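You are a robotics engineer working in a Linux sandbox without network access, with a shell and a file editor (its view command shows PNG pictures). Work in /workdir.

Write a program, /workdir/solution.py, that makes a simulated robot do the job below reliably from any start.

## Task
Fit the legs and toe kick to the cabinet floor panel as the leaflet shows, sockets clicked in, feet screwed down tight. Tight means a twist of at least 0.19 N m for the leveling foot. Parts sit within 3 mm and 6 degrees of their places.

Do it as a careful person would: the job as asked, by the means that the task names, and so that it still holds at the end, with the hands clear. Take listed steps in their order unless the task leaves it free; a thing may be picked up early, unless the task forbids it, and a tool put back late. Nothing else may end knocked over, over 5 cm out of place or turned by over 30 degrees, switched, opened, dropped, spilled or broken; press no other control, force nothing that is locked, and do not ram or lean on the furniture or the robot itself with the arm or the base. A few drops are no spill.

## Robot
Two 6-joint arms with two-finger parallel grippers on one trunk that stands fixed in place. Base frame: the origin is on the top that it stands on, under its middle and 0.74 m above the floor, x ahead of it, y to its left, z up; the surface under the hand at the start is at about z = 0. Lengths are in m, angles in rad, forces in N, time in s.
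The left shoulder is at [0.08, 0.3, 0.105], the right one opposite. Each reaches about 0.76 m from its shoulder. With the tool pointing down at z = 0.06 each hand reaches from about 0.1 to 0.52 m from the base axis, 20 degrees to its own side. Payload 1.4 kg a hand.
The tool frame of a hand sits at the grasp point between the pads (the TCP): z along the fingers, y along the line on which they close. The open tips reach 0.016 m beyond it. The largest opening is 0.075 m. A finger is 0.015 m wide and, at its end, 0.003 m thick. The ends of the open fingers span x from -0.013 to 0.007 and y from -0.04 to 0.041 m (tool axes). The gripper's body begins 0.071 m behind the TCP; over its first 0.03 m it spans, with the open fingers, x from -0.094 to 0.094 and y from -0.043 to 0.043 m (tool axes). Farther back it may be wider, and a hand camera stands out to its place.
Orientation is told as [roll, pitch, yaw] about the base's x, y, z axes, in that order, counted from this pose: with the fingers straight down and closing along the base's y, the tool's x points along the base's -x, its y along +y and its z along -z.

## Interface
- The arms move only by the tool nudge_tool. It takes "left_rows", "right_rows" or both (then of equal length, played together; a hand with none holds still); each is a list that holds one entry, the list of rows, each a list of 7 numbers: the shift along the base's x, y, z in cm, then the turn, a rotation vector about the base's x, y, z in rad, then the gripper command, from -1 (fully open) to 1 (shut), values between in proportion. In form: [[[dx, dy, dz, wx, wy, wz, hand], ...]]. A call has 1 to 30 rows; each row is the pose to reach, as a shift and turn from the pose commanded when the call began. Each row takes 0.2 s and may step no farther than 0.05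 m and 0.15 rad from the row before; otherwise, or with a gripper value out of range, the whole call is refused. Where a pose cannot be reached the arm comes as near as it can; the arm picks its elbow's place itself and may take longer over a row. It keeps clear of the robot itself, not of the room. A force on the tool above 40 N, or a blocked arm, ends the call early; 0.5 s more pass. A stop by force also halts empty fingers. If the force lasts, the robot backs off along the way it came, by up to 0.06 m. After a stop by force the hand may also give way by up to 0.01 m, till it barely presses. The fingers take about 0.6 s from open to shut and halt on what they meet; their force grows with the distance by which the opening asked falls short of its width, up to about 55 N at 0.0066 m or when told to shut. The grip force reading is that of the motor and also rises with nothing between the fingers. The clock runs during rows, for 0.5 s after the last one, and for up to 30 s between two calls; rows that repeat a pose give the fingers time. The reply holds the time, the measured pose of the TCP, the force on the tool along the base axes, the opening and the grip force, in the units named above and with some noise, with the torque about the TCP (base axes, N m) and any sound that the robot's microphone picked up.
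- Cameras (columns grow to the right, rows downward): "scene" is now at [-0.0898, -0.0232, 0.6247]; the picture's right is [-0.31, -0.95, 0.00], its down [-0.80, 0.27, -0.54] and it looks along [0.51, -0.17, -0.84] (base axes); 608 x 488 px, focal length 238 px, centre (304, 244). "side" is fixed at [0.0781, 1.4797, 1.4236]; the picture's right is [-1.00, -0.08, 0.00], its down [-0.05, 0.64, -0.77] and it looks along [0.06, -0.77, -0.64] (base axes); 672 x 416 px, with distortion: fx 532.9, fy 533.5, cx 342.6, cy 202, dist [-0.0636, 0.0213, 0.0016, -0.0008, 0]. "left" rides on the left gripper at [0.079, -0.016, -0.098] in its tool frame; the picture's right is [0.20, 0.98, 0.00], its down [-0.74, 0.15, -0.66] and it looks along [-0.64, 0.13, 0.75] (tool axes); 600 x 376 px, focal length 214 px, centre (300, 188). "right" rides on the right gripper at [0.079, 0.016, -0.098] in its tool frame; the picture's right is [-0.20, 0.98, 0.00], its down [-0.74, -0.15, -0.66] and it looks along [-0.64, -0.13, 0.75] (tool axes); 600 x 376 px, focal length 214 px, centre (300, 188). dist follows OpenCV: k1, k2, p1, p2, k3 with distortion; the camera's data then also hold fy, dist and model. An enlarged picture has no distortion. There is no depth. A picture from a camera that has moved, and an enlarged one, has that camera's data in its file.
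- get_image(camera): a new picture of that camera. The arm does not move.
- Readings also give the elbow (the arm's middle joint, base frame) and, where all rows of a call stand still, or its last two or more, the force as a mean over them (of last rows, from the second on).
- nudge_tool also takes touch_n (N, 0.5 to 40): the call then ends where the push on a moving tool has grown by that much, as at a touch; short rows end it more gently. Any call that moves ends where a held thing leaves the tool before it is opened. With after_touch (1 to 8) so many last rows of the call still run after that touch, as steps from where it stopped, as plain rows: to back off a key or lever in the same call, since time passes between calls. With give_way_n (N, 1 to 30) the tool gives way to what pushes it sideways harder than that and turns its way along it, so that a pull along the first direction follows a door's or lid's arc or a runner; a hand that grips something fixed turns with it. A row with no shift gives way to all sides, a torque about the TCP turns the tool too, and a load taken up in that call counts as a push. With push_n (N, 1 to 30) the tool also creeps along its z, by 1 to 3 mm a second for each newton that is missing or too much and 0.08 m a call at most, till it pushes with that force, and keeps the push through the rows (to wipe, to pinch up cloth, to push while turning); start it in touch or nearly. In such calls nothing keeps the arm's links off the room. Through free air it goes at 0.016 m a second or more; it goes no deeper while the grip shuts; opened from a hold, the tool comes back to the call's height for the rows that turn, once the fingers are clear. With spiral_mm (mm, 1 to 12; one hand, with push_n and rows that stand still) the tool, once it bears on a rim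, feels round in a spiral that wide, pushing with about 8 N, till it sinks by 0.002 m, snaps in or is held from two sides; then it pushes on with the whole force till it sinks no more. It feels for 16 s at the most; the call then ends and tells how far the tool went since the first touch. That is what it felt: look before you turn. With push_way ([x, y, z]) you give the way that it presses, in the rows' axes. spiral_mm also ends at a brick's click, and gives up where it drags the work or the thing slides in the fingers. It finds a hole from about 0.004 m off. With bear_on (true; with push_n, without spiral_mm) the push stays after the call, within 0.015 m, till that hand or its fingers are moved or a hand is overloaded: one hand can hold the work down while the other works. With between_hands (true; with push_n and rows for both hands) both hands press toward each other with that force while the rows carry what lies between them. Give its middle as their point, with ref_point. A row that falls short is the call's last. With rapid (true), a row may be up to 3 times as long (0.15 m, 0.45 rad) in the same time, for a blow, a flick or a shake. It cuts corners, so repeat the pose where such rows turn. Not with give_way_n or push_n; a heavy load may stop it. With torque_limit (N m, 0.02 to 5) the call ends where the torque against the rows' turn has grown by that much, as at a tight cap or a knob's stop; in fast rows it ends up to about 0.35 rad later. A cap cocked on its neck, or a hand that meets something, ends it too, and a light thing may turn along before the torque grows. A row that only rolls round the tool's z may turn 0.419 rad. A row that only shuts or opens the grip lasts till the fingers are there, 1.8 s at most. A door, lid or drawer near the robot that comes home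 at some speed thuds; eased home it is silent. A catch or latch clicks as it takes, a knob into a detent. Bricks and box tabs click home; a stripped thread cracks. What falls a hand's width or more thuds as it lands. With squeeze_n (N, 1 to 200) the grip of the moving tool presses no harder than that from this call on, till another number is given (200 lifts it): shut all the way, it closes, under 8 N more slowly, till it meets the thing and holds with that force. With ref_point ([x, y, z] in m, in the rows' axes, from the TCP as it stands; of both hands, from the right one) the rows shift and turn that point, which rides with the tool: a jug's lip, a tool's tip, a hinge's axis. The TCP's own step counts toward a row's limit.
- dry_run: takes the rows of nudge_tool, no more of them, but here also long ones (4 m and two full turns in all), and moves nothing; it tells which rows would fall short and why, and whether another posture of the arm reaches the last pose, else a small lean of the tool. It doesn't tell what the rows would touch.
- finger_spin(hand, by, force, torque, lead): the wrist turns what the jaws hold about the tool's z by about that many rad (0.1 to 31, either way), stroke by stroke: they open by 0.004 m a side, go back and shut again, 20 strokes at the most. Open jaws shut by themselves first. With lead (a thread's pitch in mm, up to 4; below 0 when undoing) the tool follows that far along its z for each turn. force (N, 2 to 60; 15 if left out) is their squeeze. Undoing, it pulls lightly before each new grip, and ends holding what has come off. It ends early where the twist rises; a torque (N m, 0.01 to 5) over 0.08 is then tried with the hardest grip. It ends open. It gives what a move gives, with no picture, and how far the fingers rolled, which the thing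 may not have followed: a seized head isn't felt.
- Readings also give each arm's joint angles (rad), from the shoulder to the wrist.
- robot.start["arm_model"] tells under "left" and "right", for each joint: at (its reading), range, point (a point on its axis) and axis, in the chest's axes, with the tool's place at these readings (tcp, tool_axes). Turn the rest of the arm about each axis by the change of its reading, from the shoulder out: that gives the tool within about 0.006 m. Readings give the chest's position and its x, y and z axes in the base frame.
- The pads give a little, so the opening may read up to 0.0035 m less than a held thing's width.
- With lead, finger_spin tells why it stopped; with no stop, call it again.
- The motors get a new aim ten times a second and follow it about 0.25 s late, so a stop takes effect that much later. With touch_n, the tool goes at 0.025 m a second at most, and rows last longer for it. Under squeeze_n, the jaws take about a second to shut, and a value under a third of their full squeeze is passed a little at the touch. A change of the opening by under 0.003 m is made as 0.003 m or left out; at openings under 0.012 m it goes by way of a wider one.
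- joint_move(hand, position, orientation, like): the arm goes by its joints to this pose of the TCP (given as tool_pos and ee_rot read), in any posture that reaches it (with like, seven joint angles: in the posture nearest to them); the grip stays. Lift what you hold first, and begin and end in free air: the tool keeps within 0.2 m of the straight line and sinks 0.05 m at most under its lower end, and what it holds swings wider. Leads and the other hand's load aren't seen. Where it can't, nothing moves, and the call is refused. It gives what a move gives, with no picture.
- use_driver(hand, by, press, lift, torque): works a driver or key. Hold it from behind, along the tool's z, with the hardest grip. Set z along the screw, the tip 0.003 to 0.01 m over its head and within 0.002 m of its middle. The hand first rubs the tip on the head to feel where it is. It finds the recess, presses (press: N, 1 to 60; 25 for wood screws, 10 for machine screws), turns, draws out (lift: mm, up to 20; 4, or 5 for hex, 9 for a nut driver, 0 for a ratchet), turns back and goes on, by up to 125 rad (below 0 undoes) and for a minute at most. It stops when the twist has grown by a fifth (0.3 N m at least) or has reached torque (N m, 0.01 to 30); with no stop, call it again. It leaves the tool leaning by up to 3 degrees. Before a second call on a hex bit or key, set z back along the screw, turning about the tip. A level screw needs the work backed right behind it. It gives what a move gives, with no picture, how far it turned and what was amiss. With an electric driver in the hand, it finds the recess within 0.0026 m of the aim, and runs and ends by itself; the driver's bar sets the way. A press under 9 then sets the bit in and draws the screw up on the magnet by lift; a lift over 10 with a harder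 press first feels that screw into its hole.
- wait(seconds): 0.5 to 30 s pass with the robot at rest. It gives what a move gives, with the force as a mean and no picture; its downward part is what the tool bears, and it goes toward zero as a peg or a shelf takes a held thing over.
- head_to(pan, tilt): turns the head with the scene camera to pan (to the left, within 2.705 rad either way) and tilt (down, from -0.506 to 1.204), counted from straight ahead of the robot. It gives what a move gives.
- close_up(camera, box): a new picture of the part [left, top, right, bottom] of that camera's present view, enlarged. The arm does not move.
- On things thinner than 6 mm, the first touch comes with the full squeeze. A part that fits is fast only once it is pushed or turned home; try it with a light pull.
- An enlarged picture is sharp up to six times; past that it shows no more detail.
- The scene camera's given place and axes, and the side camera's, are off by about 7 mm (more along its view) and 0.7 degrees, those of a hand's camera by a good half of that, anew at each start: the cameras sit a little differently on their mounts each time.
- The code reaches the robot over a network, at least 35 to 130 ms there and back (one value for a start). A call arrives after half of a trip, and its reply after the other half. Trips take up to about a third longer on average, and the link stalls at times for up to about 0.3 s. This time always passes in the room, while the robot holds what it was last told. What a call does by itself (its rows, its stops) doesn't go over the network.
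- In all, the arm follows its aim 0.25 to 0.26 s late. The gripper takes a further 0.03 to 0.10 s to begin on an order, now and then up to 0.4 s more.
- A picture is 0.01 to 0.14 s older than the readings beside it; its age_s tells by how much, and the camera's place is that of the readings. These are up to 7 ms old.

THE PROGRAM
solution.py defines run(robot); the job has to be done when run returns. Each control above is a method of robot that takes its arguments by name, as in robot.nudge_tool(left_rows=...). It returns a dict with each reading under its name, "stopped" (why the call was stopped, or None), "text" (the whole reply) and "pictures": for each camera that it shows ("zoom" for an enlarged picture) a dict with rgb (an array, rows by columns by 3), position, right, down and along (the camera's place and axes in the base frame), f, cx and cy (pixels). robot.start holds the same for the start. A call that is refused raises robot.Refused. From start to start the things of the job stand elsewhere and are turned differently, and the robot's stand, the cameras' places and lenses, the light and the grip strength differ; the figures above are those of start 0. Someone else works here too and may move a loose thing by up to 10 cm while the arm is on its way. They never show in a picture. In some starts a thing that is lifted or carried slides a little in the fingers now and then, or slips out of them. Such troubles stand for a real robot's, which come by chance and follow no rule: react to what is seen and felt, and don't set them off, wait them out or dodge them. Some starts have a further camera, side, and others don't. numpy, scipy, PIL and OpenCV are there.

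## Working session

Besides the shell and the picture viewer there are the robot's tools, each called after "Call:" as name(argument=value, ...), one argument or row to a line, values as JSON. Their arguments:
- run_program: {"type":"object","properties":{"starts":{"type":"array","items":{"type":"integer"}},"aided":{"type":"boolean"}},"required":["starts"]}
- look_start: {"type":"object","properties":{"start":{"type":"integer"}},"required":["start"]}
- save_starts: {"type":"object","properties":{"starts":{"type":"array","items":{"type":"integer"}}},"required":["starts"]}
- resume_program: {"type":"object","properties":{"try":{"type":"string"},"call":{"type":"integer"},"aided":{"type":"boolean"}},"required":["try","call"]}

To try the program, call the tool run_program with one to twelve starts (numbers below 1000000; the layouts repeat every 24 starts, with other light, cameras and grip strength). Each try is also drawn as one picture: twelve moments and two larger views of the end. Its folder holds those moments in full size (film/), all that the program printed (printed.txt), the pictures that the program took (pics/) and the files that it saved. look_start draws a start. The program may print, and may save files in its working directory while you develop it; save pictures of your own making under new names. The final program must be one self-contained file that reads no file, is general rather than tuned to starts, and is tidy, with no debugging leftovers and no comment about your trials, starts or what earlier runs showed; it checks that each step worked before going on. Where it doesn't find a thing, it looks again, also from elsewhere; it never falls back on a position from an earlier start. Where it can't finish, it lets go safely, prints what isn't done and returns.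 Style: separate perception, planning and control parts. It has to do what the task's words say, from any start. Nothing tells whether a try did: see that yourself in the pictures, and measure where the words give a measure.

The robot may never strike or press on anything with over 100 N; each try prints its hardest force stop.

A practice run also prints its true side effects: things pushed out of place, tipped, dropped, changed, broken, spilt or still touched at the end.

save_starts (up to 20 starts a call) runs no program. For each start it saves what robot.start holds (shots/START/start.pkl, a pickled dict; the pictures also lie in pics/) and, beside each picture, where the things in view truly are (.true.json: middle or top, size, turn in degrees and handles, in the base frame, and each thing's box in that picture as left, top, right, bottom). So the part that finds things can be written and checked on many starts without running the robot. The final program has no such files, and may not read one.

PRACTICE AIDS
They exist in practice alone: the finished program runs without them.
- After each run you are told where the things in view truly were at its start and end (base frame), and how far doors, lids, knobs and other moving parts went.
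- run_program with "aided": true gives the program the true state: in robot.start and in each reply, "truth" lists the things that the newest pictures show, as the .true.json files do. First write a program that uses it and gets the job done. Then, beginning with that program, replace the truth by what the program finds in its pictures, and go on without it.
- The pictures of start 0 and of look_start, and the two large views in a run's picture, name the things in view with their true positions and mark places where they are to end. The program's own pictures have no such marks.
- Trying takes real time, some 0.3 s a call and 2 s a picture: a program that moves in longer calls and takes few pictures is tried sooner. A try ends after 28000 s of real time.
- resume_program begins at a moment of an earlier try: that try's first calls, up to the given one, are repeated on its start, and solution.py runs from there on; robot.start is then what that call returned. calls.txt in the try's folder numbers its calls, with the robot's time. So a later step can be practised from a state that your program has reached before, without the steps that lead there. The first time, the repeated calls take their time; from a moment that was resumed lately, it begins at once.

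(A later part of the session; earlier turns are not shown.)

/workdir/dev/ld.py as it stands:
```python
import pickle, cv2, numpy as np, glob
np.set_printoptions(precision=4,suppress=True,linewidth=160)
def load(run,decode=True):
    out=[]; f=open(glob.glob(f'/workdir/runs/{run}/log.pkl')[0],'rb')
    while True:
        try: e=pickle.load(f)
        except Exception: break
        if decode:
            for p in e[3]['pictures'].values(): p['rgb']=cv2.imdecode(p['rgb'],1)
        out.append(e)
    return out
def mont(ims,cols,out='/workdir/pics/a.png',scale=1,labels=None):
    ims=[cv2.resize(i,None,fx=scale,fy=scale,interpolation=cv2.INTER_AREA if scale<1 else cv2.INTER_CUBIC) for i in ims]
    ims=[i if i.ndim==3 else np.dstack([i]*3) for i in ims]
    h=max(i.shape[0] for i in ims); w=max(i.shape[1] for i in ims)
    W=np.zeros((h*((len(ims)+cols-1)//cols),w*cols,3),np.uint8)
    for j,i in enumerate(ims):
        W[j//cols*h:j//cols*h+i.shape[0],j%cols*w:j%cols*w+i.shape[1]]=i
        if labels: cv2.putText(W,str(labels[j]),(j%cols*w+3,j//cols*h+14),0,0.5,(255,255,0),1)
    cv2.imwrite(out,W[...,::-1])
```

```bash
cd /workdir; cat src/55_scene.py
```

```text
# ======================================================================================
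# Perception: the scene, and what one picture tells about it
# ======================================================================================

CELL = 0.04
CELLS = np.array(list(itertools.product(np.arange(-0.1, 0.66, CELL), np.arange(-0.7, 0.71, CELL), [0.0])))
FIT_FLOOR = variances([0.15 * MM] * 3, [0.12 * DEG] * 3)


def lying(sideways, turn):
    """The spread of a pose that rests on a level surface."""
    return variances(sideways, sideways, 0.3 * MM, 0.2 * DEG, 0.2 * DEG, turn)


class Scene:
    def __init__(self, start):
        self.estimate = Filter()
        self.arms = {hand: ArmModel(hand, start, self.estimate) for hand in HANDS}
        self.things = [Thing(kind, self.estimate) for kind in KINDS for _ in range(kind.count)]
        self.panel, self.board, self.leaflet = self.things[:3]
        self.calibrated, self.empty_stands, self.hunches, self.glimpses = False, [], [], {}
        self.viewpoints, self.refusals = ({hand: [] for hand in HANDS} for _ in range(2))
        self.random, self.whim = np.random.default_rng(0), 0.0

    def all(self, kind):
        return [thing for thing in self.things if thing.kind is kind]

    def known(self):
        return [thing for thing in self.things if thing.known]

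    def missing(self):
        return [thing for thing in self.things if thing.pose.value is None]

    def loose(self, kind):
        return [thing for thing in self.all(kind) if thing.known and not thing.fitted]

    def likely_cells(self):
        """What is missing most likely lies where it was last seen, where there was a hunch, or near its fellows."""
        kinds = {thing.kind for thing in self.missing()}
        leads = [(thing.last_seen, 0.11, 10) for thing in self.missing() if thing.last_seen is not None]
        leads += [(place, 0.04, 10) for kind, place, _ in self.hunches if kind in kinds and self.is_vacant(place)]
        leads += [(thing.frame[:3, 3], 0.18, 4) for kind in kinds for thing in self.loose(kind)]
        bumps = [weight * np.exp(-(length(CELLS - place) / width) ** 2) for place, width, weight in leads]
        return 1 + np.max(bumps + [np.zeros(len(CELLS))], axis=0)

    def floor(self, point, kind):
        """The height at which a part of this kind rests there."""
        if self.panel.known and PANEL.shape.distance(apply(inverse(self.panel.frame), point))[0] < 1 * MM:
            return PANEL_TOP
        return FIXTURE_FLOOR if kind in STANDS else 0.0

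    def bodies(self, but=()):
        """The shape and pose of everything on the table that is known."""
        stands = [(STANDS[thing.kind], thing.frame) for thing in self.known() if thing.in_stand] + self.empty_stands
        return [(thing.shape, thing.frame) for thing in self.known() if thing not in but] + stands

    def blockers(self, arm, camera, but=None):
        """What may stand in a hand camera's sight: shapes, their poses in the camera's frame, and margins."""
        tool, view = inverse(arm.mount.value), inverse(camera)
        fingers = [(FINGERS[side], tool @ shift(y=side * arm.opening / 2), 1.5 * MM) for side in FINGERS]
        margins = {PANEL.shape: -0.5 * MM, STANDS[POST]: -6 * MM, STANDS[BOARD]: -4 * MM}
        bodies = [(shape, view @ frame, margins.get(shape, 1 * MM)) for shape, frame in self.bodies([but])]
        return [(PALM, tool, 2 * MM)] + fingers + bodies

    def cells_in_sight(self, arm, camera, picture):
        """For each cell of the table, how much of a part on it would show, if it is near and steeply seen."""
        near = (length(CELLS - camera[:3, 3]) < 0.5) & (length(CELLS[:, :2] - camera[:2, 3]) < 1.7 * camera[2, 3])
        points = (CELLS[near, None] + np.vstack([ring(0.025, 0.02, 4), 0.04 * Z])).reshape(-1, 3)
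        share = np.zeros(len(CELLS))
        shown = EdgeFit(picture, None, self.blockers(arm, camera)).unblocked(apply(inverse(camera), points))
        share[near] = shown.reshape(-1, 5).mean(axis=1)
        return share

    def is_free(self, point, room):
        return all(shape.distance(apply(inverse(frame), point))[0] > room for shape, frame in self.bodies())

    def is_vacant(self, place):
        """Whether a small part can stand there, as far as is known."""
        return self.is_free(place + 0.028 * Z, 0.011)


class View:
    """One picture from a hand's camera."""

    def __init__(self, scene, hand, data):
        self.scene, self.arm, self.picture = scene, scene.arms[hand], Picture.of(data)
        self.arm.read(self.arm.chain.backward(camera_pose(data) @ inverse(self.arm.read_mount)))

    @property
    def camera(self):
        return self.arm.frame @ self.arm.mount.value

    def fit(self, shape, thing=None, picture=None):
        return EdgeFit(picture or self.picture, shape, self.scene.blockers(self.arm, self.camera, thing))

    def predict(self, thing):
        return self.arm.camera().inverse() @ thing.belief()

    def prior(self, thing):
        belief = self.predict(thing)
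        return belief.frame, self.scene.estimate.spread_of(belief)

    def accept(self, thing, match):
        """Takes a match into the filter; a distant or poor one counts for less."""
        thing.misses, thing.sightings = 0, thing.sightings + 1
        doubt = max(1, length(match.frame[:3, 3]) / 0.22) * (20 if thing.kind is LEAFLET else 1 if match.quality > 0.5 else 4)
        self.scene.estimate.correct(lambda: self.predict(thing), match, doubt ** 2 * FIT_FLOOR)

    def calibrate_mount(self):
        """The fingers show in every picture, and so tell how the camera sits on the hand."""
        eye = self.arm.read_mount[:3, 3]

        def predict():
            return self.arm.mount.belief().inverse() @ Belief(shift(*eye))

        fit = EdgeFit(self.picture, finger_edges(self.arm.opening, eye))
        match = fit.best(predict().frame, self.scene.estimate.spread_of(predict()))
        note("mount", self.arm.hand, match and match.quality)  #DEV
        if match and match.quality > 0.45:
            self.scene.estimate.correct(predict, match, variances([0.5 * MM] * 3, [0.2 * DEG] * 3))

    def track(self, thing, leeway=1.0):
        """Refits a known thing, which may have moved by so many times its leeway.

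        Returns whether it was seen, or None if the picture can't tell.
        """
        frame, spread = self.prior(thing)
        fit, small = self.fit(thing.shape, thing), thing.shape.radius < 0.1
        size = self.picture.focal * thing.shape.radius / length(apply(frame, thing.shape.middle)[0])
        shown = len(fit.edges(frame, most=10 ** 4))
        share = shown / max(1, len(thing.shape.edges_from(inverse(frame)[:3, 3])))
        if size < 15 or shown < 25 or share < (0.4 if small else 0.1):
            return None
        match = fit.best(frame, spread)
        seen = bool(match and match.quality > (0.36 if small else 0.5) and match.surprise < 30)
        if leeway and (not seen or match.quality < 0.6):
            slope, extra = self.predict(thing).slope[:, thing.pose.span], leeway ** 2 * thing.leeway()
            other = fit.best(frame, spread + slope @ extra @ slope.T)
            if other and other.count > 45 and other.quality > max(0.48 if small else 0.58, seen and match.quality + 0.09):
                note("   MOVED", thing.kind.name, match and round(match.quality, 2), 1e3 * difference(self.camera @ other.frame, thing.frame))  #DEV
                thing.loosen(extra)
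                match, seen = other, True
        note_fit("track", self, thing, match, seen)  #DEV
        if seen:
            self.accept(thing, match)
        elif share > (0.7 if small else 0.3) and size > 22:
            thing.misses += 1
        return seen

    def track_all(self, subject=None):
        """Refits the panel, the small parts and the subject, from near to far.  Other fitted parts stay put."""
        eye = self.camera[:3, 3]
        things = [thing for thing in self.scene.known() if thing is subject or thing.kind not in (LEAFLET, BOARD)]
        things.sort(key=lambda thing: (thing.kind is not PANEL, length(thing.frame[:3, 3] - eye)))
        return {thing: self.track(thing, leeway=float(thing is subject or not thing.fitted)) for thing in things}

    def find_spin(self, thing):
        """Finds how a part is turned about its own axis, once its place is known."""
        frame, fit = self.predict(thing).frame, self.fit(thing.kind.shape, thing)
        turn = fit.slot_spin(frame) if thing.kind is CLIP else fit.best_spin(frame, thing.kind.period)
        note("spin", thing.kind.name, turn and round(turn / DEG), getattr(fit, "scores", ""))  #DEV
        if turn is not None and (abs(turn) > 7 * DEG or not thing.spin_known):
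            thing.pose.value, thing.spin_known = thing.pose.value @ spin(turn), True
            axis = np.r_[0, 0, 0, thing.pose.value[:3, 2]]
            thing.loosen(np.outer(axis, axis) * (5 * DEG) ** 2)
            self.track(thing)

    def try_pose(self, thing, frame, spread):
        thing.put(None, frame, spread)
        match = self.fit(thing.shape, thing).best(*self.prior(thing))
        thing.put(None, None, 0 * spread)
        return match

    def adopt(self, thing, frame, spread, match):
        thing.put(None, frame, spread)
        thing.in_stand = thing.kind in STANDS and abs(frame[2, 3] - FIXTURE_FLOOR) < 1 * MM
        self.accept(thing, match)
        note_fit("FOUND", self, thing, match, True)  #DEV

    def find_panel(self):
        panel, blue, spread = self.scene.panel, self.picture.blue_only(), lying(0.02, 6 * DEG)
        tries = []
        for frame in scan_label(blue, self.camera):
            panel.put(None, frame, spread)
            guess, prior = self.prior(panel)
            rough = self.fit(PANEL.probe, panel, blue).best(guess, prior)
            if rough and rough.quality > 0.3:
                narrowed = np.linalg.inv(np.linalg.inv(prior) + 0.05 * rough.information)
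                match = self.fit(PANEL.shape, panel).best(rough.frame, narrowed)
                tries += [(match, frame)] if match else []
                note_fit("try", self, panel, match, None)  #DEV
            panel.put(None, None, 0 * spread)
        match, frame = max(tries, key=lambda item: item[0].quality, default=(None, None))
        if match and match.quality > 0.55 and match.count > 150:
            self.adopt(panel, frame, spread, match)

    def is_paper(self, match):
        """Whether a near and mostly colourless sheet shows where the leaflet was matched."""
        across, up = np.meshgrid(np.linspace(-0.19, 0.19, 14), np.linspace(0.06, 0.9, 10))
        points = apply(match.frame, np.outer(across, Y) + np.outer(up, SHEET_RISE))
        points = points[self.fit(LEAFLET.shape).unblocked(points)]
        if len(points) < 20 or length(match.frame[:3, 3]) > 0.5:
            return False
        colours = self.picture.colours_at(points)
        return np.mean(np.ptp(colours, axis=1) < 0.3 * (colours.max(axis=1) + 10)) > 0.65

    def bears_out(self, kind, match, within):
        """Notes a match as a hunch, and returns whether a picture from elsewhere gave the same one."""
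        place, eye = (self.camera @ match.frame)[:3, 3], self.camera[:3, 3]
        self.scene.hunches.append((kind, place, eye))
        return any(kind is sort and length(place - there) < within and length(eye - seen_from) > 0.05
                   for sort, there, seen_from in self.scene.hunches)

    def find_long(self, thing, rails, least_count):
        """Looks for a big thing along the picture's straight lines.

        Unless one of its ends shows, that is only a glimpse.  The leaflet's print mimics ends, so it must be seen twice.
        """
        def inside(point):
            return 0 < point[0] < 0.7 and abs(point[1]) < 0.7 and self.scene.is_free(point, 0.01)

        def plausible(frame):
            faces_robot = thing.kind is BOARD or frame[:2, 0] @ frame[:2, 3] > 0.6 * length(frame[:2, 3])
            spine = thing.shape.middle * (1, 0, 0.2) + np.outer(np.linspace(-0.17, 0.17, 7), Y)
            return faces_robot and all(self.scene.is_free(point, 0.005) for point in apply(frame, spine))

        spread = variances(0.015, 0.015, 0.5 * MM, 0.3 * DEG, 0.3 * DEG, 2.5 * DEG)
        fit, tries = self.fit(thing.shape), []
        for frame in itertools.islice(filter(plausible, scan_lines(fit, self.camera, rails, inside)[:40]), 6):
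            match = self.try_pose(thing, frame, spread)
            note_fit("try", self, thing, match, None, frame)  #DEV
            if match and match.count >= least_count and match.quality > 0.68 and (thing.kind is BOARD or self.is_paper(match)):
                self.scene.glimpses[thing] = self.camera @ match.frame
                edges = fit.edges(match.frame)
                ends = edges[abs(edges[:, 4]) < 0.5]
                if len(ends) >= 12 and self.picture.agreement(match.frame[None], ends, 1.0).mean() > 0.55:
                    tries.append((match, frame))
        match, frame = max(tries, key=lambda item: item[0].quality, default=(None, None))
        if match and (thing.kind is BOARD or self.bears_out(LEAFLET, match, 0.025)):
            self.adopt(thing, frame, spread, match)

    def colour_fits(self, kind, frame):
        """Clips are orange, feet are grey, and sockets and posts are black."""
        radius, height = {SOCKET: (0.018, SOCKET_HEIGHT), CLIP: (0.0225, 0.022), POST: (0.012, POST_SHOULDER),
                          FOOT: (0.015, FOOT_HEIGHT)}[kind]
        red, green, blue = colour = np.median(self.picture.colours_at(apply(frame, ring(radius, height, 16))), axis=0)
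        around = np.median(self.picture.colours_at(apply(frame, ring(0.05, 0, 24))), axis=0)
        orange, darkness = (red - green) / (red + green + 10), colour.mean() / (around.mean() + 1)
        self.colour = np.round([orange, darkness, (red - blue) / (red + blue + 10)], 2)  #DEV
        return orange > 0.17 if kind is CLIP else orange < 0.17 and (darkness > 0.55 if kind is FOOT else darkness < 1.5)

    def find_small(self, cells):
        spread, tries = lying(6 * MM, 0.5 * DEG), []
        for kind in (SOCKET, CLIP, POST, FOOT):
            blank = next((thing for thing in self.scene.missing() if thing.kind is kind), None)
            if blank is None:
                continue
            centres = [cell + self.scene.floor(cell, kind) * Z for cell in cells]
            frames = scan_patches(self.fit(kind.probe), self.camera, [pose()], centres, CELL)
            frames = [shift(*frame[:2, 3], self.scene.floor(frame[:3, 3] * (1, 1, 0), kind)) for frame in frames]
            frames = [frame for frame in frames if self.scene.is_vacant(frame[:3, 3])]
            for frame in apart(frames, 0.012)[:8]:
                match = self.try_pose(blank, frame, spread)
                if match and match.count > 44 and match.quality > 0.43 and self.colour_fits(kind, match.frame):
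                    tries.append((match, frame, kind))
                note_fit("try", self, blank, match, getattr(self, "colour", None), frame)  #DEV
        for match, frame, kind in sorted(tries, key=lambda item: -item[0].quality):
            blank = next((thing for thing in self.scene.missing() if thing.kind is kind), None)
            if blank is None or not self.scene.is_vacant(frame[:3, 3]):
                continue
            clear = match.quality > 0.53 and match.count > 50 and length(match.frame[:3, 3]) < 0.43
            if self.bears_out(kind, match, 8 * MM) or clear:
                self.adopt(blank, frame, spread, match)
                if kind is CLIP:
                    self.find_spin(blank)

    def find_missing(self):
        """Looks for all that is not known yet, and returns which cells were searched."""
        scene = self.scene
        if not scene.panel.known:
            self.find_panel()
        in_sight = scene.cells_in_sight(self.arm, self.camera, self.picture)
        if not scene.calibrated:
            return in_sight > 0.9
        if not scene.board.known:
            rest = shift(BOARD_THICKNESS / 2, 0, FIXTURE_FLOOR)
            self.find_long(scene.board, [(rest, FIXTURE_FLOOR + BOARD_HEIGHT)], 130)
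        if scene.panel.known and not scene.leaflet.known:
            self.find_long(scene.leaflet, [(pose(), 0.002)], 70)
        self.find_small(CELLS[in_sight > 0.3])
        return scene.cells_in_sight(self.arm, self.camera, self.picture) > 0.9


def apart(frames, distance):
    kept = []
    for frame in frames:
        if all(length(frame[:3, 3] - other[:3, 3]) > distance for other in kept):
            kept.append(frame)
    return kept
```

```bash
cd /workdir; cat src/60_planning.py src/65_grips.py
```

```text
# ======================================================================================
# Planning: free space, paths and viewpoints
# ======================================================================================

FAR = 0.05
TRAVEL_MARGIN = 0.018
JOINT_WEIGHTS = np.array([1.0, 1.0, 1.0, 0.5, 0.5, 0.3])
WRIST = 9


def remoteness(postures, others):
    """How far each posture is from the nearest of the others."""
    return np.min(length((postures[:, None] - np.reshape(others, (-1, 6))) * JOINT_WEIGHTS), axis=1, initial=np.inf)


def link_spheres(joints):
    """Spheres along the upper arm, the forearm and, from the index WRIST on, the wrist."""
    spans = [(1, 2, (0.15, 0.4, 0.7, 1.0), 0.04), (2, 3, (0.2, 0.4, 0.6, 0.8, 1.0), 0.04), (3, 4, (0.5, 1.0), 0.04)]
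    centres = [(1 - t) * joints[..., a, :] + t * joints[..., b, :] for a, b, ts, _ in spans for t in ts]
    return np.stack(centres, axis=-2), np.array([radius for _, _, ts, radius in spans for _ in ts])


def arm_spheres(arm, postures, on_tool):
    tools, joints = arm.frames(postures)
    centres, radii = link_spheres(joints)
    return np.concatenate([centres, apply(tools, on_tool[:, :3])], axis=-2), np.r_[radii, on_tool[:, 3]]


class Space:
    """The room that one arm has, with its fingers this far apart and perhaps with a load in them."""

    def __init__(self, scene, hand, opening, load=None, but=(), extra=(), alone=False):
        self.arm, self.on_tool, self.refusals = scene.arms[hand], hand_spheres(opening), scene.refusals[hand]
        if load:
            skin = apply(load.pose.value, load.shape.skin())
            self.on_tool = np.vstack([self.on_tool, np.c_[skin, np.zeros(len(skin))]])
        self.bodies = [(shape, pose()) for shape in (TABLE, SURROUNDINGS, MAST)] + list(extra)
        self.bodies += scene.bodies(but=[load, *but])
        self.bases = [arm.base.value for arm in scene.arms.values()]
        other = next(arm for arm in scene.arms.values() if arm is not self.arm)
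        self.other = None if alone else arm_spheres(other, other.angles, hand_spheres(other.opening)[-24:])

    def clearances(self, postures):
        """For each posture, the gap to each body, counted up to FAR."""
        centres, radii = arm_spheres(self.arm, postures, self.on_tool)
        gaps = [self.gap(shape, frame, centres[:, 1:], radii[1:]) for shape, frame in self.bodies]
        gaps.append(self.own_gap(centres, radii))
        if self.other:
            gaps.append(self.sphere_gap(centres, radii, self.other[0][None], self.other[1] + 0.01))
        return np.minimum(np.transpose(gaps), FAR)

    def own_gap(self, centres, radii):
        """The gap from the hand to the arms' bases and to its upper arm."""
        gaps = [self.gap(ARM_BASE, frame, centres[:, WRIST:], radii[WRIST:]) for frame in self.bases]
        return np.min(gaps + [self.sphere_gap(centres[:, WRIST + 2:], radii[WRIST + 2:], centres[:, :3], radii[:3])], axis=0)

    @staticmethod
    def gap(shape, frame, centres, radii):
        near = length(centres - apply(frame, shape.middle)) < shape.radius + radii + FAR
        gaps = np.full(near.shape, FAR + radii.max())
        if near.any():
            gaps[near] = shape.distance(apply(inverse(frame), centres[near]))
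        return (gaps - radii).min(axis=1)

    @staticmethod
    def sphere_gap(centres, radii, others, other_radii):
        gaps = [(length(centres - others[:, k:k + 1]) - radii).min(axis=1) - radius for k, radius in enumerate(other_radii)]
        return np.min(gaps, axis=0)

    def path(self, goal, random):
        """Postures that lead from the present one to the goal, by straight moves of the joints."""
        ends = np.array([self.arm.angles, goal])
        end_gaps, end_tools = self.clearances(ends), self.arm.frames(ends)[0]

        def free(postures, margin):
            away = length(self.arm.frames(postures)[0][:, None, :3, 3] - end_tools[:, :3, 3])
            needed = np.minimum(margin, (end_gaps - 1.5 * MM + 0.15 * away[..., None]).min(axis=1))
            return np.all(self.clearances(postures) >= needed, axis=1)

        def free_between(a, b, margin):
            return free(np.linspace(a, b, 3 + int(length((b - a) * JOINT_WEIGHTS) / 0.03)), margin).all()

        if free_between(*ends, TRAVEL_MARGIN):
            return [goal]
        for margin, count in ((TRAVEL_MARGIN, 400), (TRAVEL_MARGIN, 1500), (0.6 * TRAVEL_MARGIN, 3000)):
            nodes = self.detours(ends, count, random)
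            nodes = np.vstack([ends, nodes[free(nodes, margin + 3 * MM)][:250]])
            route = shortest_route(nodes, lambda a, b: free_between(a, b, margin))
            if route:
                return route
        raise Setback("no free path")

    def detours(self, ends, count, random):
        """Reachable postures scattered round the straight way, mostly above it."""
        between = ends[0] + np.clip(random.uniform(-0.2, 1.2, (count, 1)), 0, 1) * (ends[1] - ends[0])
        tools = self.arm.frames(between)[0]
        scatter = random.normal(size=(count, 6)) * (0.07, 0.07, 0.05, 0.2, 0.2, 0.5) + (0, 0, 0.05, 0, 0, 0)
        scatter *= random.uniform(0.3, 1.3, (count, 1))
        postures = self.arm.postures(pose(rot(scatter[:, 3:]) @ tools[:, :3, :3], tools[:, :3, 3] + scatter[:, :3]))
        return postures[(self.arm.chain.slack(postures) > 0.08) & (remoteness(postures, self.refusals) > 0.2)]


def shortest_route(nodes, is_free):
    """A chain of short links from the first node to the second, with its corners cut where they can be.

    Only the links that it would use are tested; nodes whose links turn out blocked are shunned ever more.
    """
    costs = length((nodes[:, None] - nodes) * JOINT_WEIGHTS) ** 2.5 + 0.02
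    link_is_free = functools.cache(lambda a, b: is_free(nodes[a], nodes[b]))
    for _ in range(400):
        before = dijkstra(costs, indices=0, return_predecessors=True)[1]
        if before[1] < 0:
            break
        route = [1]
        while route[0]:
            route.insert(0, before[route[0]])
        blocked = [link for link in zip(route, route[1:]) if not link_is_free(*link)]
        for link in blocked:
            costs[link] = costs[link[::-1]] = np.inf
            costs[:, link] *= 1.3
        if not blocked:
            kept = [0]
            while kept[-1] != 1:
                kept.append(next(node for node in route[::-1] if link_is_free(kept[-1], node)))
            return list(nodes[kept[1:]])
    return None


def tool_over(arm, bearing, reach, height, tilt=0.0, roll=0.0):
    """Tool poses in polar terms about the arm's base; the tilt leans the fingers outward."""
    place = pose(rot(-np.multiply.outer(tilt, Y)), np.multiply.outer(reach, X) + np.multiply.outer(height, Z))
    return arm.stand @ spin(bearing) @ place @ spin(roll) @ pose(TOOL_DOWN)


def viewpoints(scene, hand):
    """Free postures high over the table, drawn at random, and the camera's poses there."""
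    arm = scene.arms[hand]
    draws = scene.random.uniform((-1.9, 0.12, 0.15, -0.1, -1.7), (1.9, 0.33, 0.26, 0.7, 1.7), (900, 5))
    postures = arm.postures(tool_over(arm, *draws.T))
    postures = postures[(arm.chain.slack(postures) > 0.1) & (remoteness(postures, scene.refusals[hand]) > 0.2)]
    space = Space(scene, hand, MAX_OPENING, extra=[(UNSEEN, pose())], alone=True)
    postures = postures[space.clearances(postures).min(axis=1) > TRAVEL_MARGIN]
    return postures, arm.frames(postures)[0] @ arm.mount.value


def in_plain_view(picture, points):
    """Which of these points, in the camera's frame, lie well inside the picture and away from the fingers."""
    columns, rows = np.moveaxis(picture.pixels(points) / picture.size, -1, 0)
    return picture.shows(points, 25) & ((rows < 0.42) | (abs(columns - 0.5) > 0.3) & (rows < 0.7))


def viewpoints_on_cells(scene, hand, picture, wanted):
    """Postures from which the hand's camera shows much of the wanted cells, each with its worth."""
    arm, (postures, cameras) = scene.arms[hand], viewpoints(scene, hand)
    points = apply(inverse(cameras), CELLS + 0.025 * Z)
    steep = length(CELLS[:, :2] - cameras[:, None, :2, 3]) < 1.5 * cameras[:, None, 2, 3]
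    sharp = np.clip((0.5 - length(points)) / 0.12, 0, 1)
    effort = (1 + 0.15 * remoteness(postures, arm.angles)) / np.clip(remoteness(postures, scene.viewpoints[hand]), 0.1, 0.6)
    likely = np.argsort(-((in_plain_view(picture, points) * steep * sharp) @ wanted) / effort)[:12]
    return [((scene.cells_in_sight(arm, cameras[k], picture) > 0.9) * sharp[k] @ wanted / effort[k], hand, postures[k])
            for k in likely]


def viewpoints_on_end(scene, hand, picture, end):
    """Postures from which the hand's camera shows this end of the board from the side, each with its worth."""
    arm, (postures, cameras) = scene.arms[hand], viewpoints(scene, hand)
    upright = apply(end, np.linspace(BOARD_END.high, BOARD_END.high * (1, 1, 0.2), 8))
    points, sights = apply(inverse(cameras), upright), upright.mean(axis=0) - cameras[:, :3, 3]
    worths = in_plain_view(picture, points).all(axis=1) * np.sqrt(abs(sights @ end[:3, 0])) / length(sights) ** 2
    worths *= length(np.cross(sights, end[:3, 1])) / length(sights) / (1 + 0.1 * remoteness(postures, arm.angles))
    fits = {k: EdgeFit(picture, None, scene.blockers(arm, cameras[k], scene.board)) for k in np.argsort(-worths)[:12]}
    return [(worths[k] * fit.unblocked(points[k]).mean() ** 2, hand, postures[k]) for k, fit in fits.items() if worths[k]]


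# ======================================================================================
# Planning: grips and hand-overs
# ======================================================================================

GRIP_STEP = 10 * DEG
LEANS = np.arange(-40, 41, 10) * DEG


def jaw_opening(kind):
    return min(MAX_OPENING, kind.width + (0.016 if kind is CLIP else 0.024))


def grips_on(kind):
    """Tool poses in the part's frame, by turn about its axis and by lean, and what each costs in itself."""
    turns = np.array([-90, 90]) * DEG if kind is BOARD else np.arange(0, 2 * np.pi - 1e-6, GRIP_STEP)
    leaning = pose(rot(np.outer(LEANS, Y)) @ TOOL_DOWN) @ shift(*-PAD)
    grips = shift(z=kind.grip_height) @ spin(turns)[:, None] @ leaning
    spheres = hand_spheres(kind.width + 0.004)
    gaps = (kind.shape.distance(apply(grips, spheres[:, :3])) - spheres[:, 3]).min(axis=-1)
    if kind is CLIP:
        spheres = np.vstack([hand_spheres(opening) for opening in np.linspace(kind.width, jaw_opening(kind), 4)])
        slot = Shape(kind.shape.solids[1:])
        gaps = np.minimum(gaps, (slot.distance(apply(grips, spheres[:, :3])) - spheres[:, 3]).min(axis=-1) - 5 * MM)
    return grips, np.where(gaps > 0, (LEANS / (25 * DEG)) ** 2, np.inf)


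GRIPS = {kind: grips_on(kind) for kind in KINDS if kind.width}


def pose_costs(space, tools, rise, committed=False):
    """How awkward it is to come straight down to each of these tool poses; infinite if it can't be done.

    A hand that is committed to its grip may use the reserve that was planned in.
    """
    least_slack, least_gap = (0.02, -4 * MM) if committed else (0.06, 1 * MM)
    flat = tools.reshape(-1, 4, 4)
    postures = space.arm.postures(raised(flat, np.array([[0], [0.5], [1]]) * rise))
    slack = space.arm.chain.slack(postures).min(axis=0)
    refused = remoteness(postures[0], space.refusals)
    costs, reached = np.full(len(flat), np.inf), (slack > least_slack) & (refused > 0.08)
    if reached.any():
        gaps = space.clearances(postures[:, reached].reshape(-1, 6)).reshape(3, reached.sum(), -1).min(axis=0)
        cramped = np.sum(np.maximum(0, 1 - gaps / 0.02) ** 2, axis=1)
        strained = np.maximum(0, 1 - slack[reached] / 0.45) ** 2 + np.maximum(0, 1 - refused[reached] / 0.4)
        effort = remoteness(postures[2, reached], space.arm.angles)
        costs[reached] = np.where(gaps.min(axis=1) > least_gap, 4 * cramped + 3 * strained + 0.5 * effort, np.inf)
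    return costs.reshape(tools.shape[:-2])


def is_hidden(space, tools, point):
    """For each tool pose, whether something stands between the hand's camera and the point."""
    eyes = (tools @ space.arm.mount.value)[..., None, :3, 3]
    line = (point + np.linspace(0.1, 0.8, 12)[:, None] * (eyes - point)).reshape(-1, 12, 3)
    gaps = [space.gap(shape, frame, line, np.zeros(12)) for shape, frame in space.bodies]
    return (np.min(gaps, axis=0) < 4 * MM).reshape(tools.shape[:-2])


def grip_costs(scene, hand, thing, frame, any_turn=False):
    """The cost of each grip on a part at this pose; with any_turn, at the best of the poses that look the same."""
    kind, (grips, _) = thing.kind, GRIPS[thing.kind]
    space = Space(scene, hand, jaw_opening(kind), but=[thing], alone=True)
    costs = pose_costs(space, frame @ grips, kind.rise) + scene.random.uniform(0, scene.whim, grips.shape[:2])
    if any_turn:
        stride = int(round(kind.period / (2 * np.pi) * len(grips)))
        costs = np.min([np.roll(costs, k, axis=0) for k in range(0, len(grips), stride)], axis=0)
        return costs if thing.spin_known or kind is CLIP else (costs + np.minimum(costs, 20).mean(axis=0)) / 2
    return costs + 2.5 * is_hidden(space, raised(frame @ grips, kind.rise), apply(frame, kind.shape.middle)[0])


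class Carry:
    """One hand takes a part with this grip and brings it to the goal: its seat if final, else a stop on the way."""

    def __init__(self, hand, thing, grip, goal, cost, final):
        self.hand, self.thing, self.grip, self.goal, self.cost, self.final = hand, thing, grip, goal, cost, final
        self.tools = [goal @ grip] if thing.held else [thing.frame @ grip, goal @ grip]


def cheapest(plans):
    return min((plan for plan in plans if plan and np.isfinite(plan.cost)), key=lambda plan: plan.cost, default=None)


def best_grip(kind, costs):
    grips, own = GRIPS[kind]
    return grips.reshape(-1, 4, 4)[np.argmin(costs + own)], np.min(costs + own)


def plan_arrival(scene, hand, thing, grip, goals, final, cost=0.0):
    """The carry to the handiest of these goals, with any turn that leaves the part looking the same."""
    goals = np.reshape(goals, (-1, 1, 4, 4)) @ spin(np.arange(0, 2 * np.pi - 1e-6, thing.kind.period))
    space = Space(scene, hand, jaw_opening(thing.kind), but=[thing], alone=True)
    costs = pose_costs(space, goals @ grip, thing.kind.rise, committed=thing.held)
    return Carry(hand, thing, grip, goals.reshape(-1, 4, 4)[costs.argmin()], cost, final) if np.isfinite(costs).any() else None


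def plan_carry(scene, hand, thing, goal, final=True):
    if thing.held:
        return plan_arrival(scene, hand, thing, inverse(thing.pose.value), goal, final)
    costs = grip_costs(scene, hand, thing, thing.frame)
    if np.isfinite(costs).any():
        grip, cost = best_grip(thing.kind, costs + grip_costs(scene, hand, thing, goal, any_turn=True))
        return cheapest([plan_arrival(scene, hand, thing, grip, goal, final, cost)])
    return None


def free_spots(scene, thing, hands):
    """Places on the table or the panel where a part can stand clear of all else, the handiest first."""
    spots = np.array(list(itertools.product(np.arange(0.1, 0.5, 0.02), np.arange(-0.5, 0.5, 0.02), [0.0])))
    on_panel = apply(inverse(scene.panel.frame), spots)
    over = np.all(abs(on_panel[:, :2]) < (0.12 - 0.03, 0.19 - 0.03), axis=1)
    over &= length(on_panel[:, None, :2] - HOLES).min(axis=1) > 0.055
    spots[over, 2] = PANEL_TOP
    bodies = scene.bodies(but=[thing]) + [(MAST, pose())] + [(ARM_BASE, arm.base.value) for arm in scene.arms.values()]
    room = np.min([np.where(over & (shape is PANEL.shape), 1.0, shape.distance(apply(inverse(frame), spots + 0.01 * Z)))
                   for shape, frame in bodies], axis=0)
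    reach = np.max([length(spots[:, :2] - scene.arms[hand].chain.base) for hand in hands], axis=0)
    order = np.argsort(np.maximum(reach, 0.3) - np.minimum(room, 0.09))
    return apart([shift(*spot) for spot in spots[order][room[order] > 0.055][:150]], 0.035)


def plan_hand_over(scene, thing, goal):
    """A carry to a stop from which a hand, most often the other one, can take the part on to the goal."""
    own = GRIPS[thing.kind][1]
    takes = {hand: grip_costs(scene, hand, thing, thing.frame) for hand in HANDS}
    gives = {hand: grip_costs(scene, hand, thing, goal, any_turn=True) + own for hand in HANDS}
    options = []
    for first, second in itertools.product(HANDS, HANDS):
        if np.isinf(takes[first]).all() or np.isinf(gives[second]).all():
            continue
        for spot in free_spots(scene, thing, (first, second))[:4]:
            puts, retakes = (grip_costs(scene, hand, thing, spot) for hand in (first, second))
            for k in range(len(own)):
                onward = (np.roll(retakes, -k, axis=0) + gives[second]).min()
                stop = spot @ spin(2 * np.pi * k / len(own))
                grip, cost = best_grip(thing.kind, takes[first] + np.roll(puts, -k, axis=0))
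                options.append(Carry(first, thing, grip, stop, 3 + max(cost, onward) + 0.3 * min(cost, onward), final=False))
    return cheapest(options)


class Drag:
    """Shut fingers reach into a clip's ring with this grip, and slide it along the run to where it has more room."""

    OPENING = 0.012

    def __init__(self, hand, thing, grip, run, cost):
        self.hand, self.thing, self.grip, self.run, self.cost = hand, thing, grip, run, cost
        self.tools = [thing.frame @ grip, shift(*run) @ thing.frame @ grip]


def plan_drag(scene, clip):
    tips = pose(rot(np.outer(LEANS[abs(LEANS) < 25 * DEG], Y)) @ TOOL_DOWN) @ shift(z=-FINGER_TIP)
    grips = (shift(z=0.011) @ spin(np.arange(0, 360, 20) * DEG)[:, None] @ tips).reshape(-1, 4, 4)
    skin, options = apply(clip.frame, clip.shape.skin()), []
    for hand, run in itertools.product(HANDS, ring(0.045, 0, 12)):
        swept = skin + np.linspace(0, 1, 5)[:, None, None] * run
        gaps = np.array([shape.distance(apply(inverse(frame), swept)).min(axis=1) for shape, frame in scene.bodies([clip])])
        if np.all(gaps > np.minimum(gaps[:, :1], 0.01) - 1 * MM):
            space, tools = Space(scene, hand, Drag.OPENING, but=[clip], alone=True), clip.frame @ grips
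            costs = sum(pose_costs(space, shift(*at) @ tools, CLIP.rise) for at in (0 * run, run))
            costs += 3 * (1 - abs(grips[:, 2, 2])) / 0.06 + 10 * np.sum(np.maximum(0, 1 - gaps[:, -1] / 0.06) ** 2)
            options.append(Drag(hand, clip, grips[costs.argmin()], run, costs.min()))
    return cheapest(options)


def is_hemmed_in(scene, thing):
    return min((grip_costs(scene, hand, thing, thing.frame) + GRIPS[thing.kind][1]).min() for hand in HANDS) > 7 + scene.whim


def plan_fitting(scene, things, goal):
    """The best first carry, or drag, for bringing one of these parts to the goal."""
    if all(thing.kind is CLIP and is_hemmed_in(scene, thing) for thing in things):
        drag = cheapest(plan_drag(scene, thing) for thing in things)
        if drag:
            return drag
    direct = cheapest(plan_carry(scene, hand, thing, goal) for hand in HANDS for thing in things)
    if direct and direct.cost < 11:
        return direct
    nearest = sorted(things, key=lambda thing: length(thing.frame[:3, 3] - goal[:3, 3]))
    hand_overs = filter(None, (plan_hand_over(scene, thing, goal) for thing in nearest if thing.kind is not BOARD))
    return cheapest([direct, next(hand_overs, None)])


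def plan_putting_down(scene, hand, thing):
    """A carry that takes a held part, gripped as it is, to a free spot."""
    stops = np.array(free_spots(scene, thing, [hand])[:12])[:, None] @ spin(np.arange(0, thing.kind.period, 20 * DEG))
    return plan_arrival(scene, hand, thing, inverse(thing.pose.value), stops, final=False)


class Strokes:
    """A hand screws a foot down by turning through these grips, again and again."""

    def __init__(self, hand, foot, grips, cost):
        self.hand, self.grip, self.sweep, self.cost = hand, grips[0], (len(grips) - 1) * GRIP_STEP, cost
        self.tools = foot @ grips[[0, len(grips) // 2, -1]]


def plan_strokes(scene, foot):
    grips, own = GRIPS[FOOT]
    frame, options = foot.frame @ shift(z=-THREAD_LENGTH), []
    for hand in HANDS:
        space = Space(scene, hand, MAX_OPENING, but=[foot], alone=True)
        costs = pose_costs(space, frame @ grips, THREAD_LENGTH + 0.02) + own
        for first, leaning in np.argwhere(np.isfinite(costs)):
            turns = (first - np.arange(len(grips))) % len(grips)
            turns = turns[:np.isinf(costs[turns, leaning]).argmax()]
            for count in range(4, len(turns) + 1):
                cost = np.sum(0.3 * costs[turns[:count], leaning] / count) + 60 / count
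                options.append(Strokes(hand, frame, grips[turns[:count], leaning], cost))
    return cheapest(options)
```

```bash
cd /workdir; cat dev/hooks.py; cat dev/ed.py; ls dev; cat dev/t4.py; cat dev/mock.py | head -120
```

```text
# ---------------- dev hooks ----------------
import pickle, time
class DEVS: out=None; truth=[]; n=0; draw=None; t0=time.time(); log=None
class Logged:
    def __init__(s,robot):
        s.r=robot; s.start=robot.start; s.Refused=robot.Refused; DEVS.t0=time.time()
        DEVS.log=open('log.pkl','wb'); DEVS.out=open('out.txt','w'); s.dump('start',{},robot.start,0)
        np.set_printoptions(precision=2,suppress=True,linewidth=190)
    def dump(s,name,kw,r,dt):
        d=dict(r); d['pictures']={c:{k:(v if k!='rgb' else cv2.imencode('.jpg',v,[1,97,cv2.IMWRITE_JPEG_SAMPLING_FACTOR,cv2.IMWRITE_JPEG_SAMPLING_FACTOR_444])[1]) for k,v in p.items()} for c,p in (r.get('pictures') or {}).items()}
        if r.get('truth'): DEVS.truth=r['truth']
        pickle.dump((DEVS.n,name,kw,d,dt),DEVS.log); DEVS.log.flush()
    def __getattr__(s,name):
        if name.startswith('__') or name=='r': raise AttributeError(name)
        def f(**kw):
            t=time.time(); DEVS.n+=1; r=getattr(s.r,name)(**kw); s.dump(name,kw,r,time.time()-t); return r
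        return f
def note(*a): print("[%d %.0fs]"%(DEVS.n,time.time()-DEVS.t0),*a,file=DEVS.out,flush=True)
NAMES={'floor panel':('base floor','cabinet floor panel')}
def truth_of(kind,frame):
    c=apply(frame,kind.shape.middle)[0]
    ts=[t for t in DEVS.truth if t['name'] in NAMES.get(kind.name,(kind.name,))]
    if not ts: return ''
    t=min(ts,key=lambda t:length(np.array(t['centre'])-c))
    return 'err %s yaw %.1f tilt %s/%.1f'%(np.round(1e3*(c-t['centre']),1),wrapped(heading(frame)/DEG-90-t['yaw'],min(180,kind.period/DEG)),t.get('tilt'),lean(frame)/DEG)
def note_fit(tag,view,thing,m,extra,frame=None):
    if m is None: return note('   ',tag,thing.kind.name,None)
    W=view.camera@m.frame
    if tag!='try' or m.quality>0.35: note('   ',tag,thing.kind.name,'q %.2f n %d s %.1f'%(m.quality,m.count,m.surprise),'d %.2f'%length(m.frame[:3,3]),np.round(1e3*W[:3,3]).astype(int),extra,truth_of(thing.kind,W))
    if DEVS.draw: DEVS.draw(tag,view,thing,m,extra)
def note_scene(scene):
    note('missing',[t.kind.name for t in scene.missing()])
def note_move(arm,opt):
    r=arm.reply; h=arm.hand
    note('  move',h,'t %.1f'%r['t'],'tool',np.round(1e3*arm.model.frame[:3,3],1),'lead',np.round(1e3*(arm.aim-arm.model.angles)).astype(int),'F',r[h+'_contact_force'],'T',r[h+'_ft_torque'],'w',r[h+'_width'],opt or '',('STOP '+r['stopped'][11:75]) if r['stopped'] else '',*[l for l in r['text'].split('\n') if not l.startswith(('left','right','chest','head','t:','stopped','truth'))])
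def _names():
    g=globals(); d={id(v):k for k,v in g.items() if isinstance(v,(type,Kind,Shape)) and getattr(v,'__module__',None)==Kind.__module__}
    return d
def checkpoint(job,**more):
    names=_names()
    class P(pickle.Pickler):
        def persistent_id(s,o):
            if isinstance(o,Logged): return 'ROBOT'
            if isinstance(o,Picture): return 'PICTURE'
            return names.get(id(o))
    with open('ck_%d.pkl'%DEVS.n,'wb') as f: P(f).dump((job,more,DEVS.n,job.arms['left'].robot.start['pictures']['left']['f']))
    note('checkpoint',DEVS.n,list(more))
def restore(robot,run,n):
    start=pickle.load(open('/workdir/runs/%s/log.pkl'%run,'rb'))[3]
    for p in start['pictures'].values(): p['rgb']=cv2.imdecode(p['rgb'],1)
    class R:
        def __getattr__(s,k): return start if k=='start' else getattr(robot,k)
    lg=Logged(R())
    class U(pickle.Unpickler):
        def persistent_load(s,k): return lg if k=='ROBOT' else Picture.of(start['pictures']['right']) if k=='PICTURE' else globals()[k]
    job,more,DEVS.n,_=U(open('/workdir/runs/%s/ck_%d.pkl'%(run,n),'rb')).load()
    return job,more
def wrench(arm):
    h=arm.hand; W=np.r_[arm.reply[h+'_contact_force'],arm.reply[h+'_ft_torque']]
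    tool,axes,joints=arm.chain.frames(arm.model.angles); J=np.c_[np.cross(axes,tool[:3,3]-joints),axes]
    return J@W
def true_near(kind,p):
    ts=[t for t in DEVS.truth if t['name'] in NAMES.get(kind.name,(kind.name,))]
    return min(ts,key=lambda t:length(np.array(t['centre'])-p)) if ts else None
def refresh(job):
    old=job.seats; job.seats=leaflet_seats()
    for a,b in zip(old,job.seats): b.part,b.done=a.part,a.done
def go_on(robot,run,n):
    job,more=restore(robot,run,n); refresh(job)
    for seat in job.seats:
        if not seat.done:
            if not job.persist(lambda: job.complete(seat)): break
    job.persist(job.withdraw,4); print([s.kind.name for s in job.seats if not s.done])
def rep(f,*pairs):
    import glob
    p=glob.glob('/workdir/src/%s*'%f)[0] if not f.startswith('/') else f; s=open(p).read()
    for a,b in zip(pairs[::2],pairs[1::2]):
        assert s.count(a)==1,(s.count(a),a)
        s=s.replace(a,b)
    open(p,'w').write(s)
def cut(f,start,end,new):
    import glob
    p=glob.glob('/workdir/src/%s*'%f)[0]; s=open(p).read()
    assert s.count(start)==1,(s.count(start),start)
    a=s.index(start); b=s.index(end,a+1) if end else len(s)
    open(p,'w').write(s[:a]+new+s[b:])
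005_start1.pk
005_start3.pk
005_start7.pk
cal1.py
ck.py
col.py
e1.py
e2.py
e3.py
e4.py
ed.py
fitpost.py
g1.py
g2.py
g3.py
g4.py
g5.py
g6.py
g7.py
g8.py
hooks.py
k1.py
k2.py
kin.py
ld.py
logw.py
mock.py
replay.py
samples.pk
sc.pk
sc1.py
sc2.py
sc3.py
sc4.pk
sc4.py
sc5.py
t0.py
t1.py
t2.py
t3.py
t4.py
v.py
vis0.py
x.py
from ck import *
import glob,re
for d in sorted(glob.glob('/workdir/runs/036_start*')):
    run=d.split('/')[-1]; L=load(run,False)
    ns=sorted(int(re.findall(r'ck_(\d+)',f)[0]) for f in glob.glob(d+'/ck_*.pkl')); txt=open(d+'/out.txt').read()
    n0=int(re.findall(r'\[(\d+) \d+s\] calibrated \[True',txt)[0]); n1=int(re.findall(r'\[(\d+) \d+s\] CARRY',txt)[0])
    job=ck(run,max(n for n in ns if n<=n1)); DEVS.out=open('/tmp/o.txt','w'); sc=job.scene; sc.glimpse=None; saved=sc.estimate.save(); out=[]
    tr=[t for e in L for t in (e[3].get('truth') or []) if 'leaflet' in t['name']]; DEVS.truth=tr[:1]
    T=np.array(tr[0]['centre']) if tr else np.zeros(3)
    for e in L[:n1]:
        if e[1]!='get_image': continue
        hand=e[2]['camera']; data=dict(e[3]['pictures'][hand]); data['rgb']=cv2.imdecode(data['rgb'],1)
        sc.estimate.restore(saved); sc.leaflet.forget(); v=View(sc,hand,data); v.find_long(sc.leaflet,[(pose(),0.002)],70)
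        if sc.leaflet.known: out.append('%d:%s/%.2f'%(e[0],np.round(1e3*(apply(sc.leaflet.frame,SHEET_RISE/2)[0]-T)[:2]).astype(int).tolist(),v.paper[2]))
        elif hasattr(v,'paper'): out.append('(%d,%.2f,%.2f)'%v.paper)
        else: out.append('.')
    print(run[4:],' '.join(out),flush=True)
# planning-only rehearsal on the saved starts:  mock.py q|v START...
import sys,glob,json,pickle,os
from ld import *
exec(''.join(open(f).read() for f in sorted(glob.glob('/workdir/src/*.py'))+['/workdir/dev/hooks.py']))
def checkpoint(*a,**k): pass
def note_move(*a): pass
class FakeView:
    def __init__(s,sc): s.sc=sc
    def track_all(s,subject=None): return {t:True for t in s.sc.things}
    def track(s,t,leeway=1): return True
    def find_spin(s,t): t.spin_known=True
    def find_missing(s): return np.zeros(len(CELLS),bool)
class FR:
    Refused=KeyboardInterrupt
    def __init__(s,st): s.start=st
STAT=dict(rows=0,calls=0,hand_overs=0,slow=0.)
def send(self,aims,grip=None):
    aims=self.spaced(aims,0.045,at_least=1); T=self.chain.forward(np.vstack([self.aim,aims])); d=difference(T[1:],T[:-1])
    assert length(d[:,:3]).max()<.05 and length(d[:,3:]).max()<.15,(length(d[:,:3]).max(),length(d[:,3:]).max())
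    STAT['rows']+=len(aims); STAT['calls']+=1
    self.aim=self.model.angles=aims[-1]; self.trail*=0
    if grip is not None:
        self.grip=grip
        near=min((t for t in self.scene.known() if t.kind.width),key=lambda t:length(apply(t.frame,t.kind.grip_height*Z)[0]-self.model.frame[:3,3]))
        self.model.opening=near.kind.width if grip>.99 else (1-grip)/2*.075
Arm.can_reach=lambda s,t,r: True
Arm.send=send; Arm.look=lambda s,zoom_on=None: FakeView(s.scene)
Joint.make=lambda s: s.arm.move(s.tool(0.0))
def tighten(s):
    note('sweep',s.arm.hand,round(s.sweep/DEG)); STAT.setdefault('sweeps',[]).append(round(s.sweep/DEG)); s.foot.pose.value=raised(s.foot.pose.value,-THREAD_LENGTH)
Thread.tighten=tighten
_sd=Job.set_down
def set_down(s,*a): STAT['hand_overs']+=1; _sd(s,*a)
Job.set_down=set_down
_path=Space.path
def path(s,*a):
    t=time.time()
    try: return _path(s,*a)
    finally: STAT['slow']=round(max(STAT['slow'],time.time()-t),1)
Space.path=path
def make(s,jig=0):
    st=pickle.load(open(f'/workdir/shots/{s}/start.pkl','rb')); job=Job(FR(st)); sc=job.scene; th={}
    for f in glob.glob(f'/workdir/shots/{s}/pics/*.true.json'):
        for t in json.load(open(f))['things']: th[(t['name'],tuple(t['centre']))]=t
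    post0=min(k[1] for k in th if k[0]=='leg post')
    for t in th.values():
        k={'cabinet floor panel':PANEL,'base floor':PANEL,'cabinet base leaflet':LEAFLET}.get(t['name']) or next((k for k in KINDS if k.name==t['name']),None)
        b=next((x for x in sc.missing() if x.kind is k),None)
        if b is None: continue
        b.put(None,shift(*t['centre'])@spin((t['yaw']+90)*DEG)@shift(*-k.shape.middle),np.zeros((6,6))); b.spin_known=k is not POST; b.in_stand=k in STANDS
    if not sc.panel.known: sc.panel.put(None,shift(post0[0]+.09,post0[1]+.255),np.zeros((6,6)))
    if not sc.leaflet.known: sc.leaflet.put(None,sc.panel.frame@shift(.19),np.zeros((6,6)))
    sc.calibrated=True; return job
if __name__=='__main__':
  for s in map(int,sys.argv[2:]):
    DEVS.out=sys.stdout if sys.argv[1]=='v' else open('/tmp/mock.txt','w')
    job=make(s); t=time.time(); STAT.update(rows=0,calls=0,hand_overs=0,slow=0,sweeps=[]); miss=[t.kind.name for t in job.scene.missing()]
    for seat in job.seats:
        if not job.persist(lambda: job.complete(seat),2): break
    DEVS.out.flush(); print(s,miss,sum(x.done for x in job.seats),STAT,'%.0fs'%(time.time()-t),flush=True)
```

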